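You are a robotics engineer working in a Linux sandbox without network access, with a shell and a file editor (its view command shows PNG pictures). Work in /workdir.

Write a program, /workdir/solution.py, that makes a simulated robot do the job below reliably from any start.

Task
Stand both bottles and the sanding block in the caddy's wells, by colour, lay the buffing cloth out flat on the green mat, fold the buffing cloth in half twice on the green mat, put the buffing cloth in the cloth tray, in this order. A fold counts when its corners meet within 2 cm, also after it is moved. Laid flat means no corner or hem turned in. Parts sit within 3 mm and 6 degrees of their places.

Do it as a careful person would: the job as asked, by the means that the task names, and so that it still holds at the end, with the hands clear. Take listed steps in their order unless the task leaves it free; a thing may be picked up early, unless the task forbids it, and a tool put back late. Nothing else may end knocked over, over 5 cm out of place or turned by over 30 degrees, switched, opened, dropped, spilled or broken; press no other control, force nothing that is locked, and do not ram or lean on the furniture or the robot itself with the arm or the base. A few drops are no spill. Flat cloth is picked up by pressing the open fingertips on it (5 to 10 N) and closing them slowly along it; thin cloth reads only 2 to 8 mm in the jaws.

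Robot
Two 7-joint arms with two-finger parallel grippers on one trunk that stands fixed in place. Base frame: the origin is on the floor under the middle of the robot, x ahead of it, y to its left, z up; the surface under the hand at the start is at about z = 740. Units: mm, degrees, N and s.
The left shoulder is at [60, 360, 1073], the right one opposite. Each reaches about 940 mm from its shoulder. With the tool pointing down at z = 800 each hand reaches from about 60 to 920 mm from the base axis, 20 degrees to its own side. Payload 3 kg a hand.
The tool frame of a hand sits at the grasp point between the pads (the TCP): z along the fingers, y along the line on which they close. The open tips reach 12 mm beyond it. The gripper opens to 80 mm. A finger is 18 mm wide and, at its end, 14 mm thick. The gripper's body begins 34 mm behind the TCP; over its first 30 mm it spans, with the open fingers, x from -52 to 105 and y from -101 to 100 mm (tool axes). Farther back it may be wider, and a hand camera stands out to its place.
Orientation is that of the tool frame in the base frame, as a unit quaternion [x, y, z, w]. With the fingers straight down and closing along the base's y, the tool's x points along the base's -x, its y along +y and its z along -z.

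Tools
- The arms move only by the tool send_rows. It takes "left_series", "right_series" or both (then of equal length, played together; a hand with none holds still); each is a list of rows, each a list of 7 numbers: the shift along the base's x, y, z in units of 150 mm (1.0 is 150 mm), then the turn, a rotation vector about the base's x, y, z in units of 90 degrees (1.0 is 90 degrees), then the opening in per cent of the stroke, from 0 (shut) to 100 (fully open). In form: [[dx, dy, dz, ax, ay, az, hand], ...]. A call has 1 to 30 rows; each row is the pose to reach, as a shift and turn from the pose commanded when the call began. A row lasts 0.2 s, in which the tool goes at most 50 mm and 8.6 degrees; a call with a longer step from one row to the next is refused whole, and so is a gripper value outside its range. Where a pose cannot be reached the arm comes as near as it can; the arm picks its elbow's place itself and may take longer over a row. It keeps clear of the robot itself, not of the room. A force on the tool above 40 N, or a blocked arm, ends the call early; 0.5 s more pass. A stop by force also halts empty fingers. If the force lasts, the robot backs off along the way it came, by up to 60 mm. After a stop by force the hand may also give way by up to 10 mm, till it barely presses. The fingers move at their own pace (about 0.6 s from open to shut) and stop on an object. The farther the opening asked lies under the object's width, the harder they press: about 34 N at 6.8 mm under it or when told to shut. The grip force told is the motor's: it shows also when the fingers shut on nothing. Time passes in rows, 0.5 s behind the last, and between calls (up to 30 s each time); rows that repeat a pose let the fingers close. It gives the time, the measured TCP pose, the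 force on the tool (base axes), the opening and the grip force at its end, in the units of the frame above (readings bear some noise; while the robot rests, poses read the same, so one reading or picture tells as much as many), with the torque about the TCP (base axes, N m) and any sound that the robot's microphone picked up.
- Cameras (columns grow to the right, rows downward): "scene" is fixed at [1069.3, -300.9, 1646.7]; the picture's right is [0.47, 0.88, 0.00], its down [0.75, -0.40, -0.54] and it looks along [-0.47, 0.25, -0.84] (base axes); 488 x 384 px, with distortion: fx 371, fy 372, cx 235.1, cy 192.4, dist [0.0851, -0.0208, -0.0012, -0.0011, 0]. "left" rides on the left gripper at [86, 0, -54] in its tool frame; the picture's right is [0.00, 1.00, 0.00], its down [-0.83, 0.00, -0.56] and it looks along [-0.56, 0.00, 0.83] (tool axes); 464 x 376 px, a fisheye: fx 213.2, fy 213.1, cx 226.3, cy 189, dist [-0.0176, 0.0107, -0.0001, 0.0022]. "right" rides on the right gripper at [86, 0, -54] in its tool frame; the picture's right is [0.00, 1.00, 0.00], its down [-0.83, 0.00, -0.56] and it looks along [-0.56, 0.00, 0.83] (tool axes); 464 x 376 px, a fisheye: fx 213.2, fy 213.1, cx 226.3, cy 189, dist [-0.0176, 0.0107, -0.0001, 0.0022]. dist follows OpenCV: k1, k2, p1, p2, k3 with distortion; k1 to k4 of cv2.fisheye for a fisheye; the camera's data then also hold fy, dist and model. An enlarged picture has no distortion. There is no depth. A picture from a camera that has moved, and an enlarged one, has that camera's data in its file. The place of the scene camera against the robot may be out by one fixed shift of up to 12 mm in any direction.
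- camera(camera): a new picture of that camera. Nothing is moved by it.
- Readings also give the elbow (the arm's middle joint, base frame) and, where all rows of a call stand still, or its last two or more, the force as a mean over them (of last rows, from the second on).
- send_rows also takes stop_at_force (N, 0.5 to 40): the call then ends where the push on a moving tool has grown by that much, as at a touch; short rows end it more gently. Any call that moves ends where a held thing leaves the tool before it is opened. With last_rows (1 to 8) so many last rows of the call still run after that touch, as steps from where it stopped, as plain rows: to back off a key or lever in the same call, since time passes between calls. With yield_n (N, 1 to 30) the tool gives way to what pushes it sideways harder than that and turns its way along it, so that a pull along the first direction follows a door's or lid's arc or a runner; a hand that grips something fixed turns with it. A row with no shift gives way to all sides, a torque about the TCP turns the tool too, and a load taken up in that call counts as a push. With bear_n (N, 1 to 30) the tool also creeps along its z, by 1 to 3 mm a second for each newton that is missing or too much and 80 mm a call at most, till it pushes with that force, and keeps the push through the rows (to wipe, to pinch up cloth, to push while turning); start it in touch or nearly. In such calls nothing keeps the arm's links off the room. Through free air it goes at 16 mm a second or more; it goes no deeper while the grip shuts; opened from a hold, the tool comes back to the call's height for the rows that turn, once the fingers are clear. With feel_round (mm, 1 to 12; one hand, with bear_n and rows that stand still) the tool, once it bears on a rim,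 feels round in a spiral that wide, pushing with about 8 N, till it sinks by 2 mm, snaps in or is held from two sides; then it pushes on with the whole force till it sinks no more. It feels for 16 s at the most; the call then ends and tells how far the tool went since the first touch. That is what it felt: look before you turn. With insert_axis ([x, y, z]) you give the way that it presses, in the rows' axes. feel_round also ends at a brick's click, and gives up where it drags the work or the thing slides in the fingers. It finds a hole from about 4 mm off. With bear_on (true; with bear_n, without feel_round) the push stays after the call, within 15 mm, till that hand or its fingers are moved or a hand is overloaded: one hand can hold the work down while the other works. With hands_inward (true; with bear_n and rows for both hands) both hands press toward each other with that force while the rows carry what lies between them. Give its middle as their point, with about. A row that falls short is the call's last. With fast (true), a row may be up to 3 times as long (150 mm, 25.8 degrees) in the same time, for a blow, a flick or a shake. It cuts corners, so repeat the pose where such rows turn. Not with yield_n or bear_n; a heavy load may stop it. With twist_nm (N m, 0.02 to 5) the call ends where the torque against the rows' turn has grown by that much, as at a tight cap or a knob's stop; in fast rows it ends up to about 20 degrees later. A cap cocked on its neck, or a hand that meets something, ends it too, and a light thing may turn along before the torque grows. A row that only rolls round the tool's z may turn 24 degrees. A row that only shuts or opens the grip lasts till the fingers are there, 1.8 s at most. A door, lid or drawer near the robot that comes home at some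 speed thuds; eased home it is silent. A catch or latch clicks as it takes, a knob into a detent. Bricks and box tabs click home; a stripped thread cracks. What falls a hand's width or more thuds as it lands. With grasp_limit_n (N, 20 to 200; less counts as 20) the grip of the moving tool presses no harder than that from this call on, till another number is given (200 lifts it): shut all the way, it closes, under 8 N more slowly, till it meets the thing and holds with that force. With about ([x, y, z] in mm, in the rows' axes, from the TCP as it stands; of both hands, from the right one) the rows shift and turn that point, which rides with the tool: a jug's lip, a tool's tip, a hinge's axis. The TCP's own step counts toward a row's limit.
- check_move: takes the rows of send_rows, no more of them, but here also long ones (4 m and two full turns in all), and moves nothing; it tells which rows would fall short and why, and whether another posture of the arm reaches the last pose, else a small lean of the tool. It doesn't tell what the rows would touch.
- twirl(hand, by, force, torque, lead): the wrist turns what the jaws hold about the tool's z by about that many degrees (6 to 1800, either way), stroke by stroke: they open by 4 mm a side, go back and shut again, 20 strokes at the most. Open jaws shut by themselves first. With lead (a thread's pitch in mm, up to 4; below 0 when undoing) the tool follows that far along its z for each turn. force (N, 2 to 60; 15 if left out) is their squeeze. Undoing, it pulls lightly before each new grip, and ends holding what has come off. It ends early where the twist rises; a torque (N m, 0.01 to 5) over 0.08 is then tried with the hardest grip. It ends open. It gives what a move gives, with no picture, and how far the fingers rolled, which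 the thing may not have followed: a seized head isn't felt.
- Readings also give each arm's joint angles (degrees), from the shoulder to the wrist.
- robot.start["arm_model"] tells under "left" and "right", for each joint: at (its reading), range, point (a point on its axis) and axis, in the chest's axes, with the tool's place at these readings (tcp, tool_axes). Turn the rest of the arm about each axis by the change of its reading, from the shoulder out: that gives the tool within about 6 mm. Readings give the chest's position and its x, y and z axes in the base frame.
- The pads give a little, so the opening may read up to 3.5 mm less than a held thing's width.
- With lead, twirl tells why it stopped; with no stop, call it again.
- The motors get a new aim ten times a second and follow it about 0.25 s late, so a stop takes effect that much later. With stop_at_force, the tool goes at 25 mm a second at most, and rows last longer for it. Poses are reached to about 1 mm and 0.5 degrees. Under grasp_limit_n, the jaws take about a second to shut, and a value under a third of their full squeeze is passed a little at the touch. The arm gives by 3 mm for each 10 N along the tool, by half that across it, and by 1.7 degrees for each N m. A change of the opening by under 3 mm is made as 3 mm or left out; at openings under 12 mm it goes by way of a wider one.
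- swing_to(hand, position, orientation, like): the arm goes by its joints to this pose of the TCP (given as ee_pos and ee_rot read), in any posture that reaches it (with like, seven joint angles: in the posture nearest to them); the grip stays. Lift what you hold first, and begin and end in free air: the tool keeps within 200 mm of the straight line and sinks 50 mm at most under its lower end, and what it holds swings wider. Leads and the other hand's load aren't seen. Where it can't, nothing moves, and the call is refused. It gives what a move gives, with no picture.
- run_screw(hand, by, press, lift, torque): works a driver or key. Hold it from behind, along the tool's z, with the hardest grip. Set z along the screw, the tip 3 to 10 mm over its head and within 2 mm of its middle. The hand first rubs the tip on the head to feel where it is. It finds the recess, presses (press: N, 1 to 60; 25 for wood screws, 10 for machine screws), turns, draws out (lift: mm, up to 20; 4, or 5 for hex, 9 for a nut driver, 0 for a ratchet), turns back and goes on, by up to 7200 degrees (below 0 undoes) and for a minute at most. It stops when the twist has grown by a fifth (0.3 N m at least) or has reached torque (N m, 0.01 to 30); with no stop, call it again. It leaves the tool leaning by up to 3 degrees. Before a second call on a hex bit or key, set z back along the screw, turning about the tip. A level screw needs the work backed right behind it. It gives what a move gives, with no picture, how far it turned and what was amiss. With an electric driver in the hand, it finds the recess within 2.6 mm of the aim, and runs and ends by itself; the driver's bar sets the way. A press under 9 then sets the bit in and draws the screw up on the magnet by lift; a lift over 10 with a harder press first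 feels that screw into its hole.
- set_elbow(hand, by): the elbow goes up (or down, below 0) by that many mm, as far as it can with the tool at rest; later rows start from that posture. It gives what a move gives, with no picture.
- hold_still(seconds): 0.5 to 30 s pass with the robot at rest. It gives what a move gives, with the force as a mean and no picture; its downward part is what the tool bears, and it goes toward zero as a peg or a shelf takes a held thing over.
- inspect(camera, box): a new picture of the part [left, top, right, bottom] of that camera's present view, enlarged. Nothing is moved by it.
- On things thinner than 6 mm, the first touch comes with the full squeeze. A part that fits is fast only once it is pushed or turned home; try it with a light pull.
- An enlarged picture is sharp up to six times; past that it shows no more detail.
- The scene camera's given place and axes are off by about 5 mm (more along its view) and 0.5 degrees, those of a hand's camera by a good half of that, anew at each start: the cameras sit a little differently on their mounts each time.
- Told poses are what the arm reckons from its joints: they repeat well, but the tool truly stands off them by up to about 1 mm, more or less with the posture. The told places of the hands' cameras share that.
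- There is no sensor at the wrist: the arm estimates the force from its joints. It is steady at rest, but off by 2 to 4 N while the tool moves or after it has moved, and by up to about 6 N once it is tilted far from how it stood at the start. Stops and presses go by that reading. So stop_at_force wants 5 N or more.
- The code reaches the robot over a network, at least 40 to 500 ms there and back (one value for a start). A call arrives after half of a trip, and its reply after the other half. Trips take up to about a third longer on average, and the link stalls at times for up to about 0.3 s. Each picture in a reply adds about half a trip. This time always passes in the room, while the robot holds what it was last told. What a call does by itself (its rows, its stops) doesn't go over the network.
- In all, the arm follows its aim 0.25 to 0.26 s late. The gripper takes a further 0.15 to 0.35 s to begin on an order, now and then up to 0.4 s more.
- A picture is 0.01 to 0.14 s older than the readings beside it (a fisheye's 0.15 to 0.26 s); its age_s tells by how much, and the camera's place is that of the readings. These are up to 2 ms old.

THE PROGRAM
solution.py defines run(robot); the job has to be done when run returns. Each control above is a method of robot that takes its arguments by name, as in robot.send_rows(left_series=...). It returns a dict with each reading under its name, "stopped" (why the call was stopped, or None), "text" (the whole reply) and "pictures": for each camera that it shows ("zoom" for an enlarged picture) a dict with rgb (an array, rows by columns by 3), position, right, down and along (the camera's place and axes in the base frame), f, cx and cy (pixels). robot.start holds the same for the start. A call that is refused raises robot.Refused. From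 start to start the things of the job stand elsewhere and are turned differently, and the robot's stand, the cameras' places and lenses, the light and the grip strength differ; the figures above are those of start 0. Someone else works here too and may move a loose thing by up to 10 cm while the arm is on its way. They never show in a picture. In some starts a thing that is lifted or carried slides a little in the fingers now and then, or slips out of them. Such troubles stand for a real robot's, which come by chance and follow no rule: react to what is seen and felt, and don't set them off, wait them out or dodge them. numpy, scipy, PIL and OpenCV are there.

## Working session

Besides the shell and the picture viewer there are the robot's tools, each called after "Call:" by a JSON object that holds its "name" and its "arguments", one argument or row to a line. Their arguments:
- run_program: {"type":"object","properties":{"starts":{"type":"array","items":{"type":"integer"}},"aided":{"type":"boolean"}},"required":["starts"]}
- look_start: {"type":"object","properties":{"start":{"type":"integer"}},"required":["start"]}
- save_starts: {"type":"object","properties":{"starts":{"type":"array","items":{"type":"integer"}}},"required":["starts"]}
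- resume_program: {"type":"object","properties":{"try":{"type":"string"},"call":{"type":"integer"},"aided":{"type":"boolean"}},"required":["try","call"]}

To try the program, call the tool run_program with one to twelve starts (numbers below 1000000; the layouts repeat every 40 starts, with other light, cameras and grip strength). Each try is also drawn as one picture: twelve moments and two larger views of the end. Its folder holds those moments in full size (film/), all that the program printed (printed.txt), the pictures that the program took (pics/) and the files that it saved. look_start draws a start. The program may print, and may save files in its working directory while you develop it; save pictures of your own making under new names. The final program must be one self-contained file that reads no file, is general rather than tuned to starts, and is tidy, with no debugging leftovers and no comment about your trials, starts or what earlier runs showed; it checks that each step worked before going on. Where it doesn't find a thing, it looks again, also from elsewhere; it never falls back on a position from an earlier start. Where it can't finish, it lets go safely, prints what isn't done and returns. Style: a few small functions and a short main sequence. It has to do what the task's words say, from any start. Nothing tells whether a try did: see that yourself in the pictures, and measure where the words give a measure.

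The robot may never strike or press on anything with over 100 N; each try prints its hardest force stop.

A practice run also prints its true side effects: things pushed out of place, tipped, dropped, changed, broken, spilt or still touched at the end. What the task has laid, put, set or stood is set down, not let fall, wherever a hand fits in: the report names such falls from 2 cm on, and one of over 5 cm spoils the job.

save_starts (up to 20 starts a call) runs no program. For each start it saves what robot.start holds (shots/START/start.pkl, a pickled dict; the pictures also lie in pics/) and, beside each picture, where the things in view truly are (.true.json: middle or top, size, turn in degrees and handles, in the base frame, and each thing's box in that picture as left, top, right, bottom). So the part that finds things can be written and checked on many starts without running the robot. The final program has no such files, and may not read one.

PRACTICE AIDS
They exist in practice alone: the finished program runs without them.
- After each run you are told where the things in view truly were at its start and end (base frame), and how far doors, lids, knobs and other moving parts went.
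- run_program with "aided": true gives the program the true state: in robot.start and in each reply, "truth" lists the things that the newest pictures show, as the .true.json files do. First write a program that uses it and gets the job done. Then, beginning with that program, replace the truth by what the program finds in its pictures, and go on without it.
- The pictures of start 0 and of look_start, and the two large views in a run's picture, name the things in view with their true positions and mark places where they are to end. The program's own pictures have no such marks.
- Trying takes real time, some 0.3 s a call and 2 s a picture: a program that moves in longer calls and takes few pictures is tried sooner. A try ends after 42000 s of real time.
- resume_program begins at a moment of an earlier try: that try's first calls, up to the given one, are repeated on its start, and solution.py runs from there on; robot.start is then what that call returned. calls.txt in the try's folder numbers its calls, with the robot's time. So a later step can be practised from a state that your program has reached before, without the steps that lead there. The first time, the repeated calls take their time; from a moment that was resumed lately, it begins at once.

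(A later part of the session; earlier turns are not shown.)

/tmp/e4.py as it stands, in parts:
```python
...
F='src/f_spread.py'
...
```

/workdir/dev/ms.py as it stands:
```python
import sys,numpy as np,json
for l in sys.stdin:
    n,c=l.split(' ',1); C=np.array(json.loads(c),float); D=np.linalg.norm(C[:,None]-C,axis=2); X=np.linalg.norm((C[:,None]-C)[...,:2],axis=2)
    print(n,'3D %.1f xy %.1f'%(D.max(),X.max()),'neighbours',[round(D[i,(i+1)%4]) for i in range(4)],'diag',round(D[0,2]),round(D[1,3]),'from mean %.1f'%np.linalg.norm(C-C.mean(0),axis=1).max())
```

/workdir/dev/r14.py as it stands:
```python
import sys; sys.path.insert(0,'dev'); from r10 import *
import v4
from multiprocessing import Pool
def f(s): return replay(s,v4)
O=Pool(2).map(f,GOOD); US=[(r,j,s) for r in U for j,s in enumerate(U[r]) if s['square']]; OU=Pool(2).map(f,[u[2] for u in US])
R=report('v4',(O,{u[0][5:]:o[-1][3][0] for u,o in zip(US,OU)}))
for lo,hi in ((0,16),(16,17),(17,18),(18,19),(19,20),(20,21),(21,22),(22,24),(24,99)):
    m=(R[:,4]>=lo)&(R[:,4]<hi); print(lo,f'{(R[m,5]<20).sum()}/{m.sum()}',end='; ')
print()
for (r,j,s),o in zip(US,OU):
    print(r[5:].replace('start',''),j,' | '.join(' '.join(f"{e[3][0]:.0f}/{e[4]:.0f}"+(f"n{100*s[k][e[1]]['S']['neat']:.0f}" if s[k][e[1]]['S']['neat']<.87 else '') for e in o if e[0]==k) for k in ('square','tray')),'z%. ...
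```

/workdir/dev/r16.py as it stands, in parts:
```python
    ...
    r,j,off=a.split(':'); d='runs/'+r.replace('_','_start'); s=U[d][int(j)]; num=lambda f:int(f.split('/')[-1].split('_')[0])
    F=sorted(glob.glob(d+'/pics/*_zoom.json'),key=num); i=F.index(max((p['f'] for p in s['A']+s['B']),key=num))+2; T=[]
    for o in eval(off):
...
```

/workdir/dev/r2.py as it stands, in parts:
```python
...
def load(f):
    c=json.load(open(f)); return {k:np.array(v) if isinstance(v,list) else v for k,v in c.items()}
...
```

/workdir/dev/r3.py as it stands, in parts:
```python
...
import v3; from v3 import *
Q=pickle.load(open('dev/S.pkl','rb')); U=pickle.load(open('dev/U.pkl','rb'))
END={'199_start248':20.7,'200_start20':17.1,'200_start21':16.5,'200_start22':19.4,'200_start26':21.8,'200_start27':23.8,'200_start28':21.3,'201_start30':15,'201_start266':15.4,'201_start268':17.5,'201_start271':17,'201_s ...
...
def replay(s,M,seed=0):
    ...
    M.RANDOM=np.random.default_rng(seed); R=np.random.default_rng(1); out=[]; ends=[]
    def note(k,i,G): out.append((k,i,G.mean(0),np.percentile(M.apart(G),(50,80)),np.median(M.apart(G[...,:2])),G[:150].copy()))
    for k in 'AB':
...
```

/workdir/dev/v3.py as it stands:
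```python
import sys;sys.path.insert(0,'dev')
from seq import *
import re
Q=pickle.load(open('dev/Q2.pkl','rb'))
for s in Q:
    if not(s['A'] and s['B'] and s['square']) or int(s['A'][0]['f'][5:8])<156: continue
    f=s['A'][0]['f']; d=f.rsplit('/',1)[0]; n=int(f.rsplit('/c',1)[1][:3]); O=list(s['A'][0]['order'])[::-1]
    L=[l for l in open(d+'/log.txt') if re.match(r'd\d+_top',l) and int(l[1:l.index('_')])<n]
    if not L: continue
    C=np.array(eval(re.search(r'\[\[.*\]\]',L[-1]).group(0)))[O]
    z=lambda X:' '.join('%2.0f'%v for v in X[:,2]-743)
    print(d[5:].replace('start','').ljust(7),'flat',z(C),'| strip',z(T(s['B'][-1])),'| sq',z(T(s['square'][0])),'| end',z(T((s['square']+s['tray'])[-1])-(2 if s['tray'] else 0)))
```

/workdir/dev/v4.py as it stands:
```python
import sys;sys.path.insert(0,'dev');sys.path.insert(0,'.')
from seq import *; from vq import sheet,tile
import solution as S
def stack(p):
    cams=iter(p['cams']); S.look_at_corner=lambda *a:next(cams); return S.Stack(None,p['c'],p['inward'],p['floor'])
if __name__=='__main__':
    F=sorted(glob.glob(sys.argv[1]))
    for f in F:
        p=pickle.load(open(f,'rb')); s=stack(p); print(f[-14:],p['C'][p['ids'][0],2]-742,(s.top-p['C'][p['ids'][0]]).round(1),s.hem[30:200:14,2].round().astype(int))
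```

Call:
{"name": "run_program", "arguments": {
  "starts": [281,284,287,290,293,296,299,302,305,308,311,314]
}}

```text
start 281: the program ran to its end; ended at 947 s after 364 calls; force stops 0; side effects: none; picture: runs/207_start281/film.png
truly, at the start (base frame, mm): polish bottle middle [469.0, 362.0, 790.0], turned 165.0 degrees; sealant bottle middle [713.0, 391.0, 786.0], turned 54.0 degrees; sanding block middle [623.0, 385.0, 763.0], turned 14.0 degrees; buffing cloth middle [671.0, 64.0, 763.0], its own corners [[608.0, 93.0, 746.0], [598.0, 2.0, 760.0], [724.0, 95.0, 743.0], [688.0, 166.0, 743.0]], 23% lying open; green mat top [676.0, 40.0, 742.0], turned -90.0 degrees; cloth tray top [654.0, -304.0, 744.0], turned -99.0 degrees; polishing caddy middle [608.0, 310.0, 754.0], turned 0.0 degrees; red test lead middle [590.0, 581.0, 742.0]; red plug middle [708.0, 554.0, 746.0], turned -90.0 degrees; cloth tray middle [654.0, -304.0, 752.0], turned -99.0 degrees; red plug middle [709.0, 605.0, 746.0], turned -90.0 degrees; right lamp cluster middle [807.0, 624.0, 804.0], turned -90.0 degrees; blue plug middle [709.0, 654.0, 746.0], turned -90.0 degrees; blue test lead middle [590.0, 681.0, 742.0]
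truly, at the end (base frame, mm): polish bottle middle [547.0, 310.0, 798.0], turned -177.0 degrees; sealant bottle middle [605.0, 311.0, 794.0], turned 81.0 degrees; sanding block middle [667.0, 310.0, 771.0], turned 0.0 degrees; buffing cloth middle [661.0, -321.0, 749.0], its own corners [[608.0, -241.0, 759.0], [615.0, -235.0, 748.0], [611.0, -234.0, 746.0], [608.0, -236.0, 745.0]], 26% lying open; green mat top [676.0, 40.0, 742.0], turned -90.0 degrees; cloth tray top [654.0, -304.0, 744.0], turned -99.0 degrees

start 284: the program ran to its end; ended at 1172 s after 493 calls; force stops 0; side effects: none; picture: runs/207_start284/film.png
truly, at the start (base frame, mm): polish bottle middle [500.0, 271.0, 790.0], turned -180.0 degrees; sealant bottle middle [717.0, 332.0, 786.0], turned 171.0 degrees; sanding block middle [834.0, 325.0, 763.0], turned 152.0 degrees; buffing cloth middle [665.0, 28.0, 765.0], its own corners [[630.0, 94.0, 743.0], [582.0, 19.0, 763.0], [744.0, 19.0, 743.0], [751.0, 83.0, 754.0]], 23% lying open; green mat top [695.0, -17.0, 742.0], turned -94.0 degrees; cloth tray top [596.0, -376.0, 744.0], turned -103.0 degrees; polishing caddy middle [645.0, 258.0, 754.0], turned -4.0 degrees; red test lead middle [644.0, 529.0, 742.0]; red plug middle [760.0, 495.0, 746.0], turned -94.0 degrees; red plug middle [764.0, 545.0, 746.0], turned -94.0 degrees; blue test lead middle [651.0, 629.0, 742.0]; blue plug middle [767.0, 595.0, 746.0], turned -94.0 degrees; right lamp cluster middle [863.0, 558.0, 804.0], turned -94.0 degrees; cloth tray middle [596.0, -376.0, 752.0], turned -103.0 degrees; blue plug middle [771.0, 645.0, 746.0], turned -94.0 degrees; green plug middle [775.0, 694.0, 746.0], turned -94.0 degrees
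truly, at the end (base frame, mm): polish bottle middle [582.0, 262.0, 798.0], turned -160.0 degrees; sealant bottle middle [642.0, 258.0, 794.0], turned 176.0 degrees; sanding block middle [702.0, 254.0, 771.0], turned -4.0 degrees; buffing cloth middle [605.0, -394.0, 748.0], its own corners [[566.0, -304.0, 750.0], [560.0, -307.0, 745.0], [560.0, -311.0, 756.0], [554.0, -301.0, 752.0]], 27% lying open; green mat top [695.0, -17.0, 742.0], turned -94.0 degrees; cloth tray top [596.0, -376.0, 744.0], turned -103.0 degrees

start 287: the program ran to its end; ended at 828 s after 381 calls; force stops 3, the hardest at 53 N; side effects: none; picture: runs/207_start287/film.png
truly, at the start (base frame, mm): polish bottle middle [906.0, -380.0, 790.0], turned 58.0 degrees; sealant bottle middle [674.0, -316.0, 786.0], turned 119.0 degrees; sanding block middle [645.0, -245.0, 763.0], turned -7.0 degrees; buffing cloth middle [686.0, 74.0, 761.0], its own corners [[751.0, 56.0, 743.0], [772.0, 138.0, 759.0], [653.0, 61.0, 759.0], [629.0, -25.0, 752.0]], 23% lying open; green mat top [705.0, 66.0, 742.0], turned 96.0 degrees; cloth tray top [700.0, 440.0, 744.0], turned 76.0 degrees; wiring chart middle [498.0, -750.0, 930.0], turned 96.0 degrees; cloth tray middle [700.0, 440.0, 752.0], turned 76.0 degrees; right lamp cluster middle [640.0, -529.0, 804.0], turned 96.0 degrees; breakout box middle [652.0, -734.0, 786.0], turned 96.0 degrees
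truly, at the end (base frame, mm): polish bottle middle [863.0, -189.0, 798.0], turned 110.0 degrees; sealant bottle middle [806.0, -195.0, 794.0], turned 21.0 degrees; sanding block middle [744.0, -202.0, 771.0], turned -174.0 degrees; buffing cloth middle [706.0, 442.0, 749.0], its own corners [[623.0, 381.0, 749.0], [626.0, 385.0, 745.0], [622.0, 390.0, 756.0], [632.0, 384.0, 758.0]], 26% lying open; green mat top [705.0, 66.0, 742.0], turned 96.0 degrees; cloth tray top [700.0, 440.0, 744.0], turned 76.0 degrees; wiring chart middle [498.0, -750.0, 930.0], turned 96.0 degrees; right lamp cluster middle [640.0, -529.0, 804.0], turned 96.0 degrees

start 290: the program ran to its end; ended at 1299 s after 570 calls; force stops 1, the hardest at 47 N; side effects: none; picture: runs/207_start290/film.png
truly, at the start (base frame, mm): polish bottle middle [723.0, -358.0, 790.0], turned -23.0 degrees; sealant bottle middle [512.0, -224.0, 786.0], turned -68.0 degrees; sanding block middle [518.0, -330.0, 763.0], turned 68.0 degrees; buffing cloth middle [532.0, 72.0, 763.0], its own corners [[583.0, 62.0, 743.0], [606.0, 138.0, 762.0], [506.0, 39.0, 754.0], [528.0, -27.0, 746.0]], 21% lying open; green mat top [627.0, 96.0, 742.0], turned 87.0 degrees; cloth tray top [695.0, 418.0, 744.0], turned 85.0 degrees; wiring chart middle [290.0, -675.0, 930.0], turned 87.0 degrees; breakout box middle [444.0, -685.0, 786.0], turned 87.0 degrees; left lamp cluster middle [441.0, -890.0, 804.0], turned 87.0 degrees; green plug middle [556.0, -616.0, 746.0], turned 87.0 degrees; right lamp cluster middle [466.0, -481.0, 804.0], turned 87.0 degrees; blue plug middle [559.0, -567.0, 746.0], turned 87.0 degrees; blue plug middle [562.0, -517.0, 746.0], turned 87.0 degrees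; red plug middle [565.0, -467.0, 746.0], turned 87.0 degrees; blue test lead middle [679.0, -549.0, 742.0]; cloth tray middle [695.0, 418.0, 752.0], turned 85.0 degrees
truly, at the end (base frame, mm): polish bottle middle [742.0, -182.0, 798.0], turned -39.0 degrees; sealant bottle middle [685.0, -179.0, 794.0], turned -67.0 degrees; sanding block middle [623.0, -175.0, 771.0], turned -3.0 degrees; buffing cloth middle [700.0, 431.0, 749.0], its own corners [[625.0, 370.0, 754.0], [627.0, 366.0, 754.0], [627.0, 361.0, 746.0], [624.0, 369.0, 746.0]], 25% lying open; green mat top [627.0, 96.0, 742.0], turned 87.0 degrees; cloth tray top [695.0, 418.0, 744.0], turned 85.0 degrees; right lamp cluster middle [466.0, -481.0, 804.0], turned 87.0 degrees; wiring chart middle [290.0, -675.0, 930.0], turned 87.0 degrees

start 293: the program ran to its end; ended at 819 s after 372 calls; force stops 1, the hardest at 62 N; side effects: none; picture: runs/207_start293/film.png
truly, at the start (base frame, mm): polish bottle middle [783.0, -376.0, 790.0], turned 135.0 degrees; sealant bottle middle [525.0, -263.0, 786.0], turned -147.0 degrees; sanding block middle [700.0, -372.0, 763.0], turned 3.0 degrees; buffing cloth middle [554.0, -41.0, 761.0], its own corners [[608.0, -47.0, 743.0], [618.0, 29.0, 766.0], [522.0, -80.0, 743.0], [559.0, -147.0, 748.0]], 23% lying open; green mat top [638.0, 34.0, 742.0], turned 88.0 degrees; cloth tray top [811.0, 352.0, 744.0], turned 83.0 degrees; right lamp cluster middle [494.0, -547.0, 804.0], turned 88.0 degrees; polishing caddy middle [700.0, -238.0, 754.0], turned 178.0 degrees; red plug middle [594.0, -480.0, 746.0], turned 88.0 degrees; red plug middle [593.0, -530.0, 746.0], turned 88.0 degrees
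truly, at the end (base frame, mm): polish bottle middle [762.0, -241.0, 798.0], turned 147.0 degrees; sealant bottle middle [704.0, -238.0, 794.0], turned 121.0 degrees; sanding block middle [643.0, -237.0, 771.0], turned -2.0 degrees; buffing cloth middle [824.0, 366.0, 748.0], its own corners [[748.0, 299.0, 747.0], [748.0, 301.0, 745.0], [749.0, 306.0, 757.0], [748.0, 299.0, 749.0]], 26% lying open; green mat top [638.0, 34.0, 742.0], turned 88.0 degrees; cloth tray top [811.0, 352.0, 744.0], turned 83.0 degrees; right lamp cluster middle [494.0, -547.0, 804.0], turned 88.0 degrees; wiring chart middle [324.0, -746.0, 930.0], turned 88.0 degrees

start 296: the program ran to its end; ended at 2018 s after 839 calls; force stops 0; side effects: none; picture: runs/207_start296/film.png
truly, at the start (base frame, mm): polish bottle middle [577.0, 441.0, 790.0], turned 43.0 degrees; sealant bottle middle [776.0, 553.0, 786.0], turned -138.0 degrees; sanding block middle [706.0, 540.0, 763.0], turned -161.0 degrees; buffing cloth middle [726.0, 51.0, 761.0], its own corners [[687.0, 90.0, 743.0], [637.0, 21.0, 757.0], [748.0, 90.0, 748.0], [761.0, 142.0, 745.0]], 20% lying open; green mat top [739.0, 107.0, 742.0], turned -79.0 degrees; cloth tray top [715.0, -262.0, 744.0], turned -65.0 degrees; polishing caddy middle [620.0, 359.0, 754.0], turned 11.0 degrees; red test lead middle [549.0, 621.0, 742.0]; red plug middle [670.0, 618.0, 746.0], turned -79.0 degrees; red plug middle [661.0, 667.0, 746.0], turned -79.0 degrees; right lamp cluster middle [753.0, 705.0, 804.0], turned -79.0 degrees; blue test lead middle [530.0, 719.0, 742.0]; blue plug middle [651.0, 717.0, 746.0], turned -79.0 degrees; cloth tray middle [715.0, -262.0, 752.0], turned -65.0 degrees
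truly, at the end (base frame, mm): polish bottle middle [559.0, 348.0, 798.0], turned 60.0 degrees; sealant bottle middle [616.0, 359.0, 794.0], turned 113.0 degrees; sanding block middle [677.0, 370.0, 771.0], turned 11.0 degrees; buffing cloth middle [732.0, -253.0, 750.0], its own corners [[656.0, -202.0, 757.0], [648.0, -199.0, 745.0], [656.0, -190.0, 753.0], [651.0, -195.0, 759.0]], 25% lying open; green mat top [739.0, 107.0, 742.0], turned -79.0 degrees; cloth tray top [715.0, -262.0, 744.0], turned -65.0 degrees
Spreading the cloth anew: the corners of the folded cloth do not meet.

start 299: the program ran to its end; ended at 859 s after 392 calls; force stops 1, the hardest at 46 N; side effects: none; picture: runs/207_start299/film.png
truly, at the start (base frame, mm): polish bottle middle [782.0, -337.0, 790.0], turned -44.0 degrees; sealant bottle middle [570.0, -417.0, 786.0], turned 25.0 degrees; sanding block middle [668.0, -325.0, 763.0], turned -177.0 degrees; buffing cloth middle [602.0, 72.0, 761.0], its own corners [[646.0, 25.0, 743.0], [697.0, 83.0, 753.0], [543.0, 54.0, 743.0], [544.0, -17.0, 744.0]], 23% lying open; green mat top [613.0, 19.0, 742.0], turned 89.0 degrees; cloth tray top [669.0, 390.0, 744.0], turned 82.0 degrees; right lamp cluster middle [476.0, -564.0, 804.0], turned 89.0 degrees; red plug middle [575.0, -496.0, 746.0], turned 89.0 degrees; red plug middle [574.0, -546.0, 746.0], turned 89.0 degrees; polishing caddy middle [678.0, -252.0, 754.0], turned 179.0 degrees; red test lead middle [693.0, -523.0, 742.0]; blue plug middle [573.0, -596.0, 746.0], turned 89.0 degrees; blue plug middle [572.0, -646.0, 746.0], turned 89.0 degrees; blue test lead middle [692.0, -623.0, 742.0]; cloth tray middle [669.0, 390.0, 752.0],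 turned 82.0 degrees; green plug middle [571.0, -696.0, 746.0], turned 89.0 degrees
truly, at the end (base frame, mm): polish bottle middle [740.0, -254.0, 798.0], turned -35.0 degrees; sealant bottle middle [682.0, -253.0, 794.0], turned 31.0 degrees; sanding block middle [621.0, -252.0, 771.0], turned 179.0 degrees; buffing cloth middle [676.0, 399.0, 749.0], its own corners [[604.0, 329.0, 748.0], [602.0, 332.0, 746.0], [600.0, 334.0, 745.0], [598.0, 341.0, 751.0]], 26% lying open; green mat top [613.0, 19.0, 742.0], turned 89.0 degrees; cloth tray top [669.0, 390.0, 744.0], turned 82.0 degrees; right lamp cluster middle [476.0, -564.0, 804.0], turned 89.0 degrees

start 302: the program ran to its end; ended at 3272 s after 1408 calls; force stops 0; side effects: none; picture: runs/207_start302/film.png
truly, at the start (base frame, mm): polish bottle middle [689.0, -423.0, 790.0], turned 178.0 degrees; sealant bottle middle [670.0, -317.0, 786.0], turned -173.0 degrees; sanding block middle [791.0, -349.0, 763.0], turned -74.0 degrees; buffing cloth middle [621.0, 55.0, 764.0], its own corners [[671.0, 57.0, 743.0], [676.0, 134.0, 767.0], [568.0, 6.0, 743.0], [622.0, -43.0, 748.0]], 23% lying open; green mat top [702.0, 38.0, 742.0], turned 88.0 degrees; cloth tray top [743.0, 390.0, 744.0], turned 104.0 degrees; wiring chart middle [379.0, -739.0, 930.0], turned 88.0 degrees; left lamp cluster middle [535.0, -951.0, 804.0], turned 88.0 degrees; breakout box middle [534.0, -745.0, 786.0], turned 88.0 degrees; green plug middle [644.0, -675.0, 746.0], turned 88.0 degrees; right lamp cluster middle [552.0, -541.0, 804.0], turned 88.0 degrees; blue plug middle [646.0, -625.0, 746.0], turned 88.0 degrees; blue plug middle [648.0, -575.0, 746.0], turned 88.0 degrees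; cloth tray middle [743.0, 390.0, 752.0], turned 104.0 degrees; red plug middle [650.0, -525.0, 746.0], turned 88.0 degrees
truly, at the end (base frame, mm): polish bottle middle [823.0, -237.0, 798.0], turned -123.0 degrees; sealant bottle middle [766.0, -235.0, 794.0], turned -162.0 degrees; sanding block middle [703.0, -231.0, 771.0], turned 178.0 degrees; buffing cloth middle [746.0, 411.0, 750.0], its own corners [[699.0, 324.0, 753.0], [694.0, 326.0, 753.0], [695.0, 328.0, 759.0], [697.0, 326.0, 745.0]], 25% lying open; green mat top [702.0, 38.0, 742.0], turned 88.0 degrees; cloth tray top [743.0, 390.0, 744.0], turned 104.0 degrees; right lamp cluster middle [552.0, -541.0, 804.0], turned 88.0 degrees; wiring chart middle [379.0, -739.0, 930.0], turned 88.0 degrees
Spreading the cloth anew: the corners of the folded cloth do not meet.
Spreading the cloth anew: a corner of the cloth is turned in.
Spreading the cloth anew: a corner of the cloth is turned in.

start 305: the program ran to its end; ended at 1230 s after 545 calls; force stops 1, the hardest at 45 N; side effects: none; picture: runs/207_start305/film.png
truly, at the start (base frame, mm): polish bottle middle [406.0, 318.0, 790.0], turned 169.0 degrees; sealant bottle middle [736.0, 465.0, 786.0], turned -48.0 degrees; sanding block middle [597.0, 405.0, 763.0], turned -94.0 degrees; buffing cloth middle [747.0, 77.0, 764.0], its own corners [[697.0, 82.0, 743.0], [687.0, 4.0, 755.0], [780.0, 132.0, 748.0], [739.0, 177.0, 745.0]], 19% lying open; green mat top [744.0, -1.0, 742.0], turned -82.0 degrees; cloth tray top [775.0, -355.0, 744.0], turned -80.0 degrees; polishing caddy middle [639.0, 258.0, 754.0], turned 8.0 degrees; red test lead middle [583.0, 523.0, 742.0]; red plug middle [704.0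, 514.0, 746.0], turned -82.0 degrees; red plug middle [697.0, 563.0, 746.0], turned -82.0 degrees; blue test lead middle [569.0, 622.0, 742.0]; blue plug middle [691.0, 613.0, 746.0], turned -82.0 degrees; right lamp cluster middle [792.0, 596.0, 804.0], turned -82.0 degrees; blue plug middle [684.0, 662.0, 746.0], turned -82.0 degrees
truly, at the end (base frame, mm): polish bottle middle [577.0, 251.0, 798.0], turned 171.0 degrees; sealant bottle middle [635.0, 257.0, 794.0], turned 44.0 degrees; sanding block middle [696.0, 265.0, 771.0], turned 8.0 degrees; buffing cloth middle [782.0, -366.0, 751.0], its own corners [[705.0, -324.0, 749.0], [708.0, -303.0, 750.0], [716.0, -306.0, 758.0], [705.0, -308.0, 748.0]], 24% lying open; green mat top [744.0, -1.0, 742.0], turned -82.0 degrees; cloth tray top [775.0, -355.0, 744.0], turned -80.0 degrees

start 308: the program ran to its end; ended at 1632 s after 679 calls; force stops 0; side effects: none; picture: runs/207_start308/film.png
truly, at the start (base frame, mm): polish bottle middle [951.0, -292.0, 790.0], turned 47.0 degrees; sealant bottle middle [528.0, -245.0, 786.0], turned 46.0 degrees; sanding block middle [652.0, -371.0, 763.0], turned -78.0 degrees; buffing cloth middle [745.0, 80.0, 762.0], its own corners [[803.0, 76.0, 743.0], [822.0, 148.0, 754.0], [673.0, 68.0, 753.0], [783.0, -6.0, 745.0]], 27% lying open; green mat top [725.0, 62.0, 742.0], turned 80.0 degrees; cloth tray top [782.0, 423.0, 744.0], turned 70.0 degrees; wiring chart middle [309.0, -669.0, 930.0], turned 80.0 degrees; breakout box middle [462.0, -695.0, 786.0], turned 80.0 degrees; left lamp cluster middle [437.0, -899.0, 804.0], turned 80.0 degrees; green plug middle [579.0, -639.0, 746.0], turned 80.0 degrees; right lamp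 cluster middle [504.0, -494.0, 804.0], turned 80.0 degrees; blue plug middle [588.0, -589.0, 746.0], turned 80.0 degrees; blue plug middle [596.0, -540.0, 746.0], turned 80.0 degrees; cloth tray middle [782.0, 423.0, 752.0], turned 70.0 degrees; red plug middle [604.0, -491.0, 746.0], turned 80.0 degrees; blue test lead middle [709.0, -585.0, 742.0]
truly, at the end (base frame, mm): polish bottle middle [810.0, -226.0, 798.0], turned -33.0 degrees; sealant bottle middle [753.0, -217.0, 794.0], turned -59.0 degrees; sanding block middle [692.0, -206.0, 771.0], turned 170.0 degrees; buffing cloth middle [794.0, 419.0, 748.0], its own corners [[713.0, 370.0, 756.0], [713.0, 361.0, 750.0], [712.0, 361.0, 746.0], [710.0, 366.0, 745.0]], 26% lying open; green mat top [725.0, 62.0, 742.0], turned 80.0 degrees; cloth tray top [782.0, 423.0, 744.0], turned 70.0 degrees; right lamp cluster middle [504.0, -494.0, 804.0], turned 80.0 degrees; wiring chart middle [309.0, -669.0, 930.0], turned 80.0 degrees
Spreading the cloth anew: a corner of the cloth is turned in.

start 311: the program ran to its end; ended at 4240 s after 1881 calls; force stops 7, the hardest at 66 N; side effects: none; picture: runs/207_start311/film.png
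truly, at the start (base frame, mm): polish bottle middle [439.0, 486.0, 790.0], turned 163.0 degrees; sealant bottle middle [758.0, 559.0, 786.0], turned -156.0 degrees; sanding block middle [553.0, 611.0, 763.0], turned 149.0 degrees; buffing cloth middle [706.0, 212.0, 760.0], its own corners [[648.0, 202.0, 743.0], [646.0, 123.0, 752.0], [716.0, 244.0, 758.0], [685.0, 301.0, 745.0]], 24% lying open; green mat top [708.0, 167.0, 742.0], turned -78.0 degrees; cloth tray top [636.0, -193.0, 744.0], turned -72.0 degrees; cloth tray middle [636.0, -193.0, 752.0], turned -72.0 degrees; polishing caddy middle [585.0, 417.0, 754.0], turned 12.0 degrees; red test lead middle [510.0, 678.0, 742.0]; red plug middle [632.0, 677.0, 746.0], turned -78.0 degrees; blue test lead middle [490.0, 776.0, 742.0]; red plug middle [622.0, 726.0, 746.0], turned -78.0 degrees
truly, at the end (base frame, mm): polish bottle middle [524.0, 405.0, 798.0], turned 158.0 degrees; sealant bottle middle [580.0, 417.0, 794.0], turned -28.0 degrees; sanding block middle [641.0, 430.0, 771.0], turned -168.0 degrees; buffing cloth middle [640.0, -195.0, 750.0], its own corners [[554.0, -160.0, 753.0], [544.0, -149.0, 750.0], [553.0, -147.0, 745.0], [557.0, -158.0, 745.0]], 26% lying open; green mat top [708.0, 167.0, 742.0], turned -78.0 degrees; cloth tray top [636.0, -193.0, 744.0], turned -72.0 degrees
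Spreading the cloth anew: the first fold was not made.
Spreading the cloth anew: the corners of the first fold do not meet.
Spreading the cloth anew: the corners of the folded cloth do not meet.
Spreading the cloth anew: the corners of the first fold do not meet.
Spreading the cloth anew: the corners of the folded cloth do not meet.

start 314: the program ran to its end; ended at 816 s after 372 calls; force stops 0; side effects: none; picture: runs/207_start314/film.png
truly, at the start (base frame, mm): polish bottle middle [923.0, -329.0, 790.0], turned 32.0 degrees; sealant bottle middle [511.0, -314.0, 786.0], turned -101.0 degrees; sanding block middle [611.0, -317.0, 763.0], turned 160.0 degrees; buffing cloth middle [755.0, -5.0, 763.0], its own corners [[795.0, -40.0, 743.0], [845.0, 33.0, 752.0], [697.0, -43.0, 747.0], [717.0, -102.0, 744.0]], 21% lying open; green mat top [731.0, 60.0, 742.0], turned 80.0 degrees; cloth tray top [813.0, 406.0, 744.0], turned 73.0 degrees; right lamp cluster middle [503.0, -493.0, 804.0], turned 80.0 degrees; red plug middle [612.0, -442.0, 746.0], turned 80.0 degrees; red plug middle [603.0, -491.0, 746.0], turned 80.0 degrees; blue plug middle [594.0, -540.0, 746.0], turned 80.0 degrees; red test lead middle [724.0, -488.0, 742.0]; polishing caddy middle [752.0, -218.0, 754.0], turned 170.0 degrees; blue plug middle [585.0, -589.0, 746.0], turned 80.0 degrees; blue test lead middle [707.0, -586.0, 742.0]; green plug middle [576.0, -639.0, 746.0], turned 80.0 degrees; wiring chart middle [305.0, -666.0, 930.0], turned 80.0 degrees
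truly, at the end (base frame, mm): polish bottle middle [813.0, -230.0, 798.0], turned 75.0 degrees; sealant bottle middle [756.0, -219.0, 794.0], turned 13.0 degrees; sanding block middle [694.0, -207.0, 771.0], turned -10.0 degrees; buffing cloth middle [827.0, 399.0, 749.0], its own corners [[748.0, 343.0, 745.0], [747.0, 341.0, 747.0], [745.0, 337.0, 748.0], [746.0, 348.0, 752.0]], 25% lying open; green mat top [731.0, 60.0, 742.0], turned 80.0 degrees; cloth tray top [813.0, 406.0, 744.0], turned 73.0 degrees; right lamp cluster middle [503.0, -493.0, 804.0], turned 80.0 degrees; wiring chart middle [305.0, -666.0, 930.0], turned 80.0 degrees
```

```bash
cd /workdir && python3 dev/ms.py <<'E'
281 [[608.0, -241.0, 759.0], [615.0, -235.0, 748.0], [611.0, -234.0, 746.0], [608.0, -236.0, 745.0]]
284 [[566.0, -304.0, 750.0], [560.0, -307.0, 745.0], [560.0, -311.0, 756.0], [554.0, -301.0, 752.0]]
287 [[623.0, 381.0, 749.0], [626.0, 385.0, 745.0], [622.0, 390.0, 756.0], [632.0, 384.0, 758.0]]
290 [[625.0, 370.0, 754.0], [627.0, 366.0, 754.0], [627.0, 361.0, 746.0], [624.0, 369.0, 746.0]]
293 [[748.0, 299.0, 747.0], [748.0, 301.0, 745.0], [749.0, 306.0, 757.0], [748.0, 299.0, 749.0]]
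296 [[656.0, -202.0, 757.0], [648.0, -199.0, 745.0], [656.0, -190.0, 753.0], [651.0, -195.0, 759.0]]
299 [[604.0, 329.0, 748.0], [602.0, 332.0, 746.0], [600.0, 334.0, 745.0], [598.0, 341.0, 751.0]]
302 [[699.0, 324.0, 753.0], [694.0, 326.0, 753.0], [695.0, 328.0, 759.0], [697.0, 326.0, 745.0]]
305 [[705.0, -324.0, 749.0], [708.0, -303.0, 750.0], [716.0, -306.0, 758.0], [705.0, -308.0, 748.0]]
308 [[713.0, 370.0, 756.0], [713.0, 361.0, 750.0], [712.0, 361.0, 746.0], [710.0, 366.0, 745.0]]
311 [[554.0, -160.0, 753.0], [544.0, -149.0, 750.0], [553.0, -147.0, 745.0], [557.0, -158.0, 745.0]]
314 [[748.0, 343.0, 745.0], [747.0, 341.0, 747.0], [745.0, 337.0, 748.0], [746.0, 348.0, 752.0]]
E
cat runs/207_start305/printed.txt; cat dev/u2.py; python3 dev/r2.py 207; python3 dev/r14.py | grep ^207
```

```text
281 3D 15.1 xy 9.2 neighbours [14, 5, 4, 15] diag 15 8 from mean 10.8
284 3D 12.5 xy 12.4 neighbours [8, 12, 12, 13] diag 11 11 from mean 7.8
287 3D 14.4 xy 11.7 neighbours [6, 13, 12, 13] diag 11 14 from mean 8.7
290 3D 12.2 xy 9.2 neighbours [4, 9, 9, 8] diag 12 9 from mean 6.9
293 3D 13.0 xy 7.1 neighbours [3, 13, 11, 2] diag 12 4 from mean 8.9
296 3D 14.9 xy 12.0 neighbours [15, 14, 9, 9] diag 13 15 from mean 10.1
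299 3D 13.7 xy 13.4 neighbours [4, 3, 9, 14] diag 7 11 from mean 8.4
302 3D 14.3 xy 5.7 neighbours [5, 6, 14, 8] diag 8 9 from mean 7.5
305 3D 22.9 xy 21.2 neighbours [21, 12, 15, 16] diag 23 6 from mean 14.4
308 3D 13.5 xy 9.1 neighbours [11, 4, 5, 12] diag 13 8 from mean 8.8
311 3D 16.6 xy 15.8 neighbours [15, 10, 12, 9] diag 15 17 from mean 9.3
314 3D 11.7 xy 11.0 neighbours [3, 5, 12, 9] diag 7 9 from mean 7.0
"""montage of the raw pictures of a run between two times: u2.py run t0 t1 [size] [cols]"""
import sys,glob,numpy as np,cv2
run=sys.argv[1]; a,b=float(sys.argv[2]),float(sys.argv[3]); S=int(sys.argv[4]) if len(sys.argv)>4 else 260; k=int(sys.argv[5]) if len(sys.argv)>5 else 6
_c=[float(l.split()[1]) for l in open(f'runs/{run}/calls.txt') if l.split()[3] in ('camera','inspect')]; T=dict(zip(sorted({int(f.split('/')[-1].split('_')[0]) for f in glob.glob(f'runs/{run}/pics/*.png')})[1:],_c)); tiles=[]
for f in sorted(glob.glob(f'runs/{run}/pics/*.png'),key=lambda f:int(f.split('/')[-1].split('_')[0])):
    n=int(f.split('/')[-1].split('_')[0])
    if a<=T.get(n,-1)<=b:
        im=cv2.imread(f); s=S/max(im.shape[:2]); im=cv2.resize(im,None,fx=s,fy=s,interpolation=cv2.INTER_AREA); t=np.zeros((S,S,3),np.uint8); t[:im.shape[0],:im.shape[1]]=im[:S,:S]
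        cv2.putText(t,f'{n} {T[n]:.0f}s',(2,S-5),0,.5,(255,255,255),1); tiles.append(t)
print(len(tiles)); tiles+=[0*tiles[0]]*(-len(tiles)%k); cv2.imwrite('dev/m1.png',np.vstack([np.hstack(tiles[i:i+k]) for i in range(0,len(tiles),k)]))
runs/207_start284 [697. -15. 740.  -4.] 0.96 ['ABB', 'AAABBssssssssst']
runs/207_start290 [627.  94. 740.  -3.] 0.95 ['AAABBBssstt']
runs/207_start296 [738. 107. 740.  11.] 0.97 ['AABBssss', 'AABBssstt']
runs/207_start305 [744.   0. 740.   8.] 0.94 ['AABBsssssst']
runs/207_start308 [726.  61. 740. -10.] 0.96 ['ABBss', 'AABBstt']
runs/207_start314 [732.  60. 740. -10.] 0.89 ['ABBssttt']
runs/207_start281 [679.  40. 740.  -0.] 0.91 ['AABBsstt']
runs/207_start287 [703.  66. 740.   6.] 0.83 ['AABBssttt']
runs/207_start293 [639.  33. 740.  -2.] 0.96 ['AABBsssstt']
runs/207_start299 [613.  19. 740.  -1.] 0.98 ['AABBstt']
runs/207_start302 [704.  37. 740.  -3.] 0.94 ['AABBssss', 'AABBss', 'AAABBsss', 'AABBssstt']
runs/207_start311 [706. 167. 740.  12.] 0.99 ['AABBB', 'AAB', 'ABBsssss', 'AAABBBB', 'AABBssstttt', 'AABssssttt']Traceback (most recent call last):
  File "/workdir/dev/r14.py", line 6, in <module>
    R=report('v4',(O,{u[0][5:]:o[-1][3][0] for u,o in zip(US,OU)}))
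  File "/workdir/dev/r5.py", line 37, in report
    R=np.array(R); B=np.array(B); d=R[:,4]-R[:,5]; m=np.minimum(R[:,4],R[:,5])<24; t=R[:,6]>0
ValueError: setting an array element with a sequence. The requested array has an inhomogeneous shape after 2 dimensions. The detected shape was (268, 8) + inhomogeneous part.
```

```bash
cd /workdir && cat > dev/r20.py <<'E'
import sys,glob,pickle,cv2,numpy as np
U=pickle.load(open('dev/U.pkl','rb')); S=230; rows=[]; num=lambda f:int(f.split('/')[-1].split('_')[0])
for d in sorted(d for d in U if d.startswith('runs/'+sys.argv[1])):
    s=U[d][-1]; F=sorted(glob.glob(d+'/pics/*_zoom.json'),key=num); i=F.index(s['B'][0]['f'])
    j=F.index(s['square'][0]['f']); k=F.index(s['tray'][0]['f']); T=[]
    for f in (F[i-2],F[j-2],F[k-2],F[-1]):
        im=cv2.imread(f[:-4]+'png'); z=S/max(im.shape[:2]); im=cv2.resize(im,None,fx=z,fy=z,interpolation=cv2.INTER_AREA); t=np.zeros((S,S,3),np.uint8); t[:im.shape[0],:im.shape[1]]=im[:S,:S]; cv2.putText(t,f'{d[14:]} #{num(f)}',(2,14),0,.5,(0,0,0),2); T.append(t)
    rows.append(np.hstack(T))
cv2.imwrite('dev/m1.png',np.hstack([np.vstack(rows[:len(rows)//2]),np.vstack(rows[len(rows)//2:])]))
E
python3 dev/r20.py 207; sed -i 's/G\[:150\].copy()))$/len(np.unique(G[:,-1,0]))))/' dev/r3.py;  python3 dev/r14.py | grep ^207
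```

```text
207_281 0 36/31n85 16/13 | 20/17 14/12 z14 ok
207_284 1 25/24n80 18/17 17/16 17/16 17/17 16/16 18/18 17/17 18/18 | 19/17 z7 ok
207_287 0 47/47n60 14/11 | 26/25 13/12 15/14 z12 ok
207_290 0 24/20n87 18/15 16/14 | 34/34 13/11 z12 ok
207_293 0 28/23n85 21/20 18/18 16/15 | 18/18 11/11 z14 ok
207_296 0 40/36n80 39/37n77 37/35n79 29/28 |  z18 retry
207_296 1 21/17 18/15 18/17 | 32/30 14/13 z13 ok
207_299 0 13/13 | 28/27 12/11 z10 ok
207_302 0 30/29n81 35/33n82 25/22n87 26/22 |  z22 retry
207_302 1 36/35n80 27/26n84 |  z10 retry
207_302 2 40/38n74 34/33 25/23n84 |  z17 retry
207_302 3 26/22n84 19/12 13/6 | 17/11 14/5 z13 ok
207_305 0 40/39n70 33/32 20/20 20/20 20/19 26/25 | 16/13 z10 ok
207_308 0 33/31n81 18/13n87 |  z18 retry
207_308 1 14/11 | 18/18 13/12 z13 ok
207_311 2 53/51n68 27/26n87 22/22 22/21 17/17 |  z10 retry
207_311 4 27/20n82 20/14 18/8 | 29/26 22/19 21/18 21/18 z20 retry
207_311 5 22/22 18/16 17/17 18/16 | 31/30 16/16 16/15 z10 ok
207_314 0 20/9 15/13 | 33/33 21/20 13/12 z10 ok
```

View /workdir/dev/m1.png

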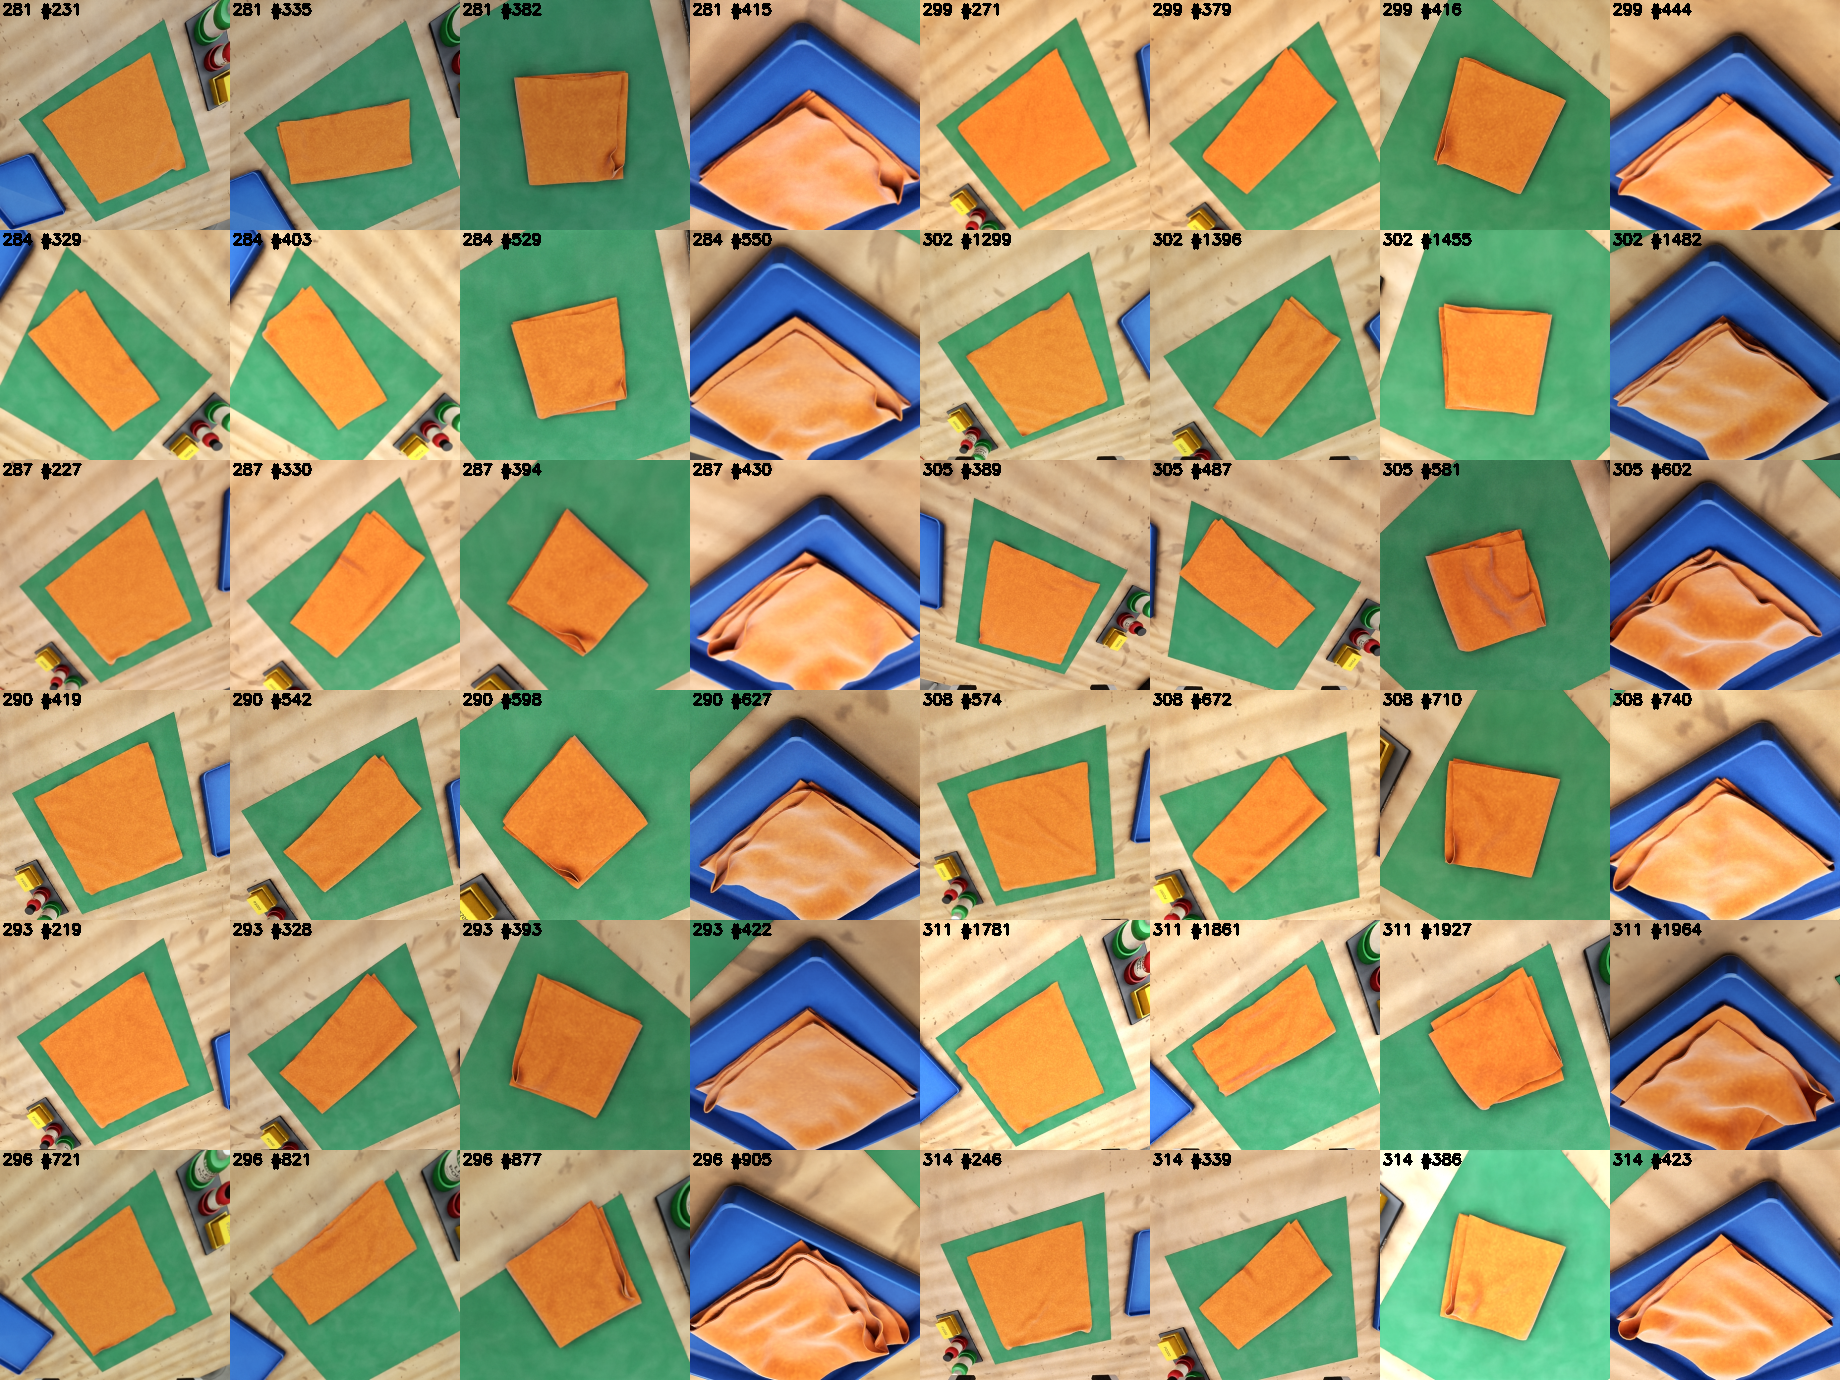

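```bash
cd /workdir && cat > dev/r21.py <<'E'
import sys,glob,pickle,cv2,numpy as np
U=pickle.load(open('dev/U.pkl','rb')); S=460; T=[]; num=lambda f:int(f.split('/')[-1].split('_')[0])
for d in sorted(d for d in U if d.startswith('runs/'+sys.argv[1])):
    s=U[d][0 if '284' in d else -1]; F=sorted(glob.glob(d+'/pics/*_zoom.json'),key=num); f=F[F.index(s['B'][0]['f'])-2]
    im=cv2.imread(f[:-4]+'png'); b,g,r=cv2.split(im.astype(float)); m=((r>1.25*g)&(r>2.2*b)).astype(np.uint8); n,l,st,_=cv2.connectedComponentsWithStats(m); x,y,w,h=st[1+st[1:,4].argmax(),:4]
    im=im[max(0,y-10):y+h+10,max(0,x-10):x+w+10]; z=S/max(im.shape[:2]); im=cv2.resize(im,None,fx=z,fy=z,interpolation=cv2.INTER_CUBIC); t=np.zeros((S,S,3),np.uint8); t[:im.shape[0],:im.shape[1]]=im[:S,:S]; cv2.putText(t,f'{d[14:]} #{num(f)}',(2,14),0,.5,(0,0,0),2); T.append(t)
cv2.imwrite('dev/m1.png',np.vstack([np.hstack(T[i:i+4]) for i in range(0,12,4)]))
E
python3 dev/r21.py 207
```

```text
(no output)
```

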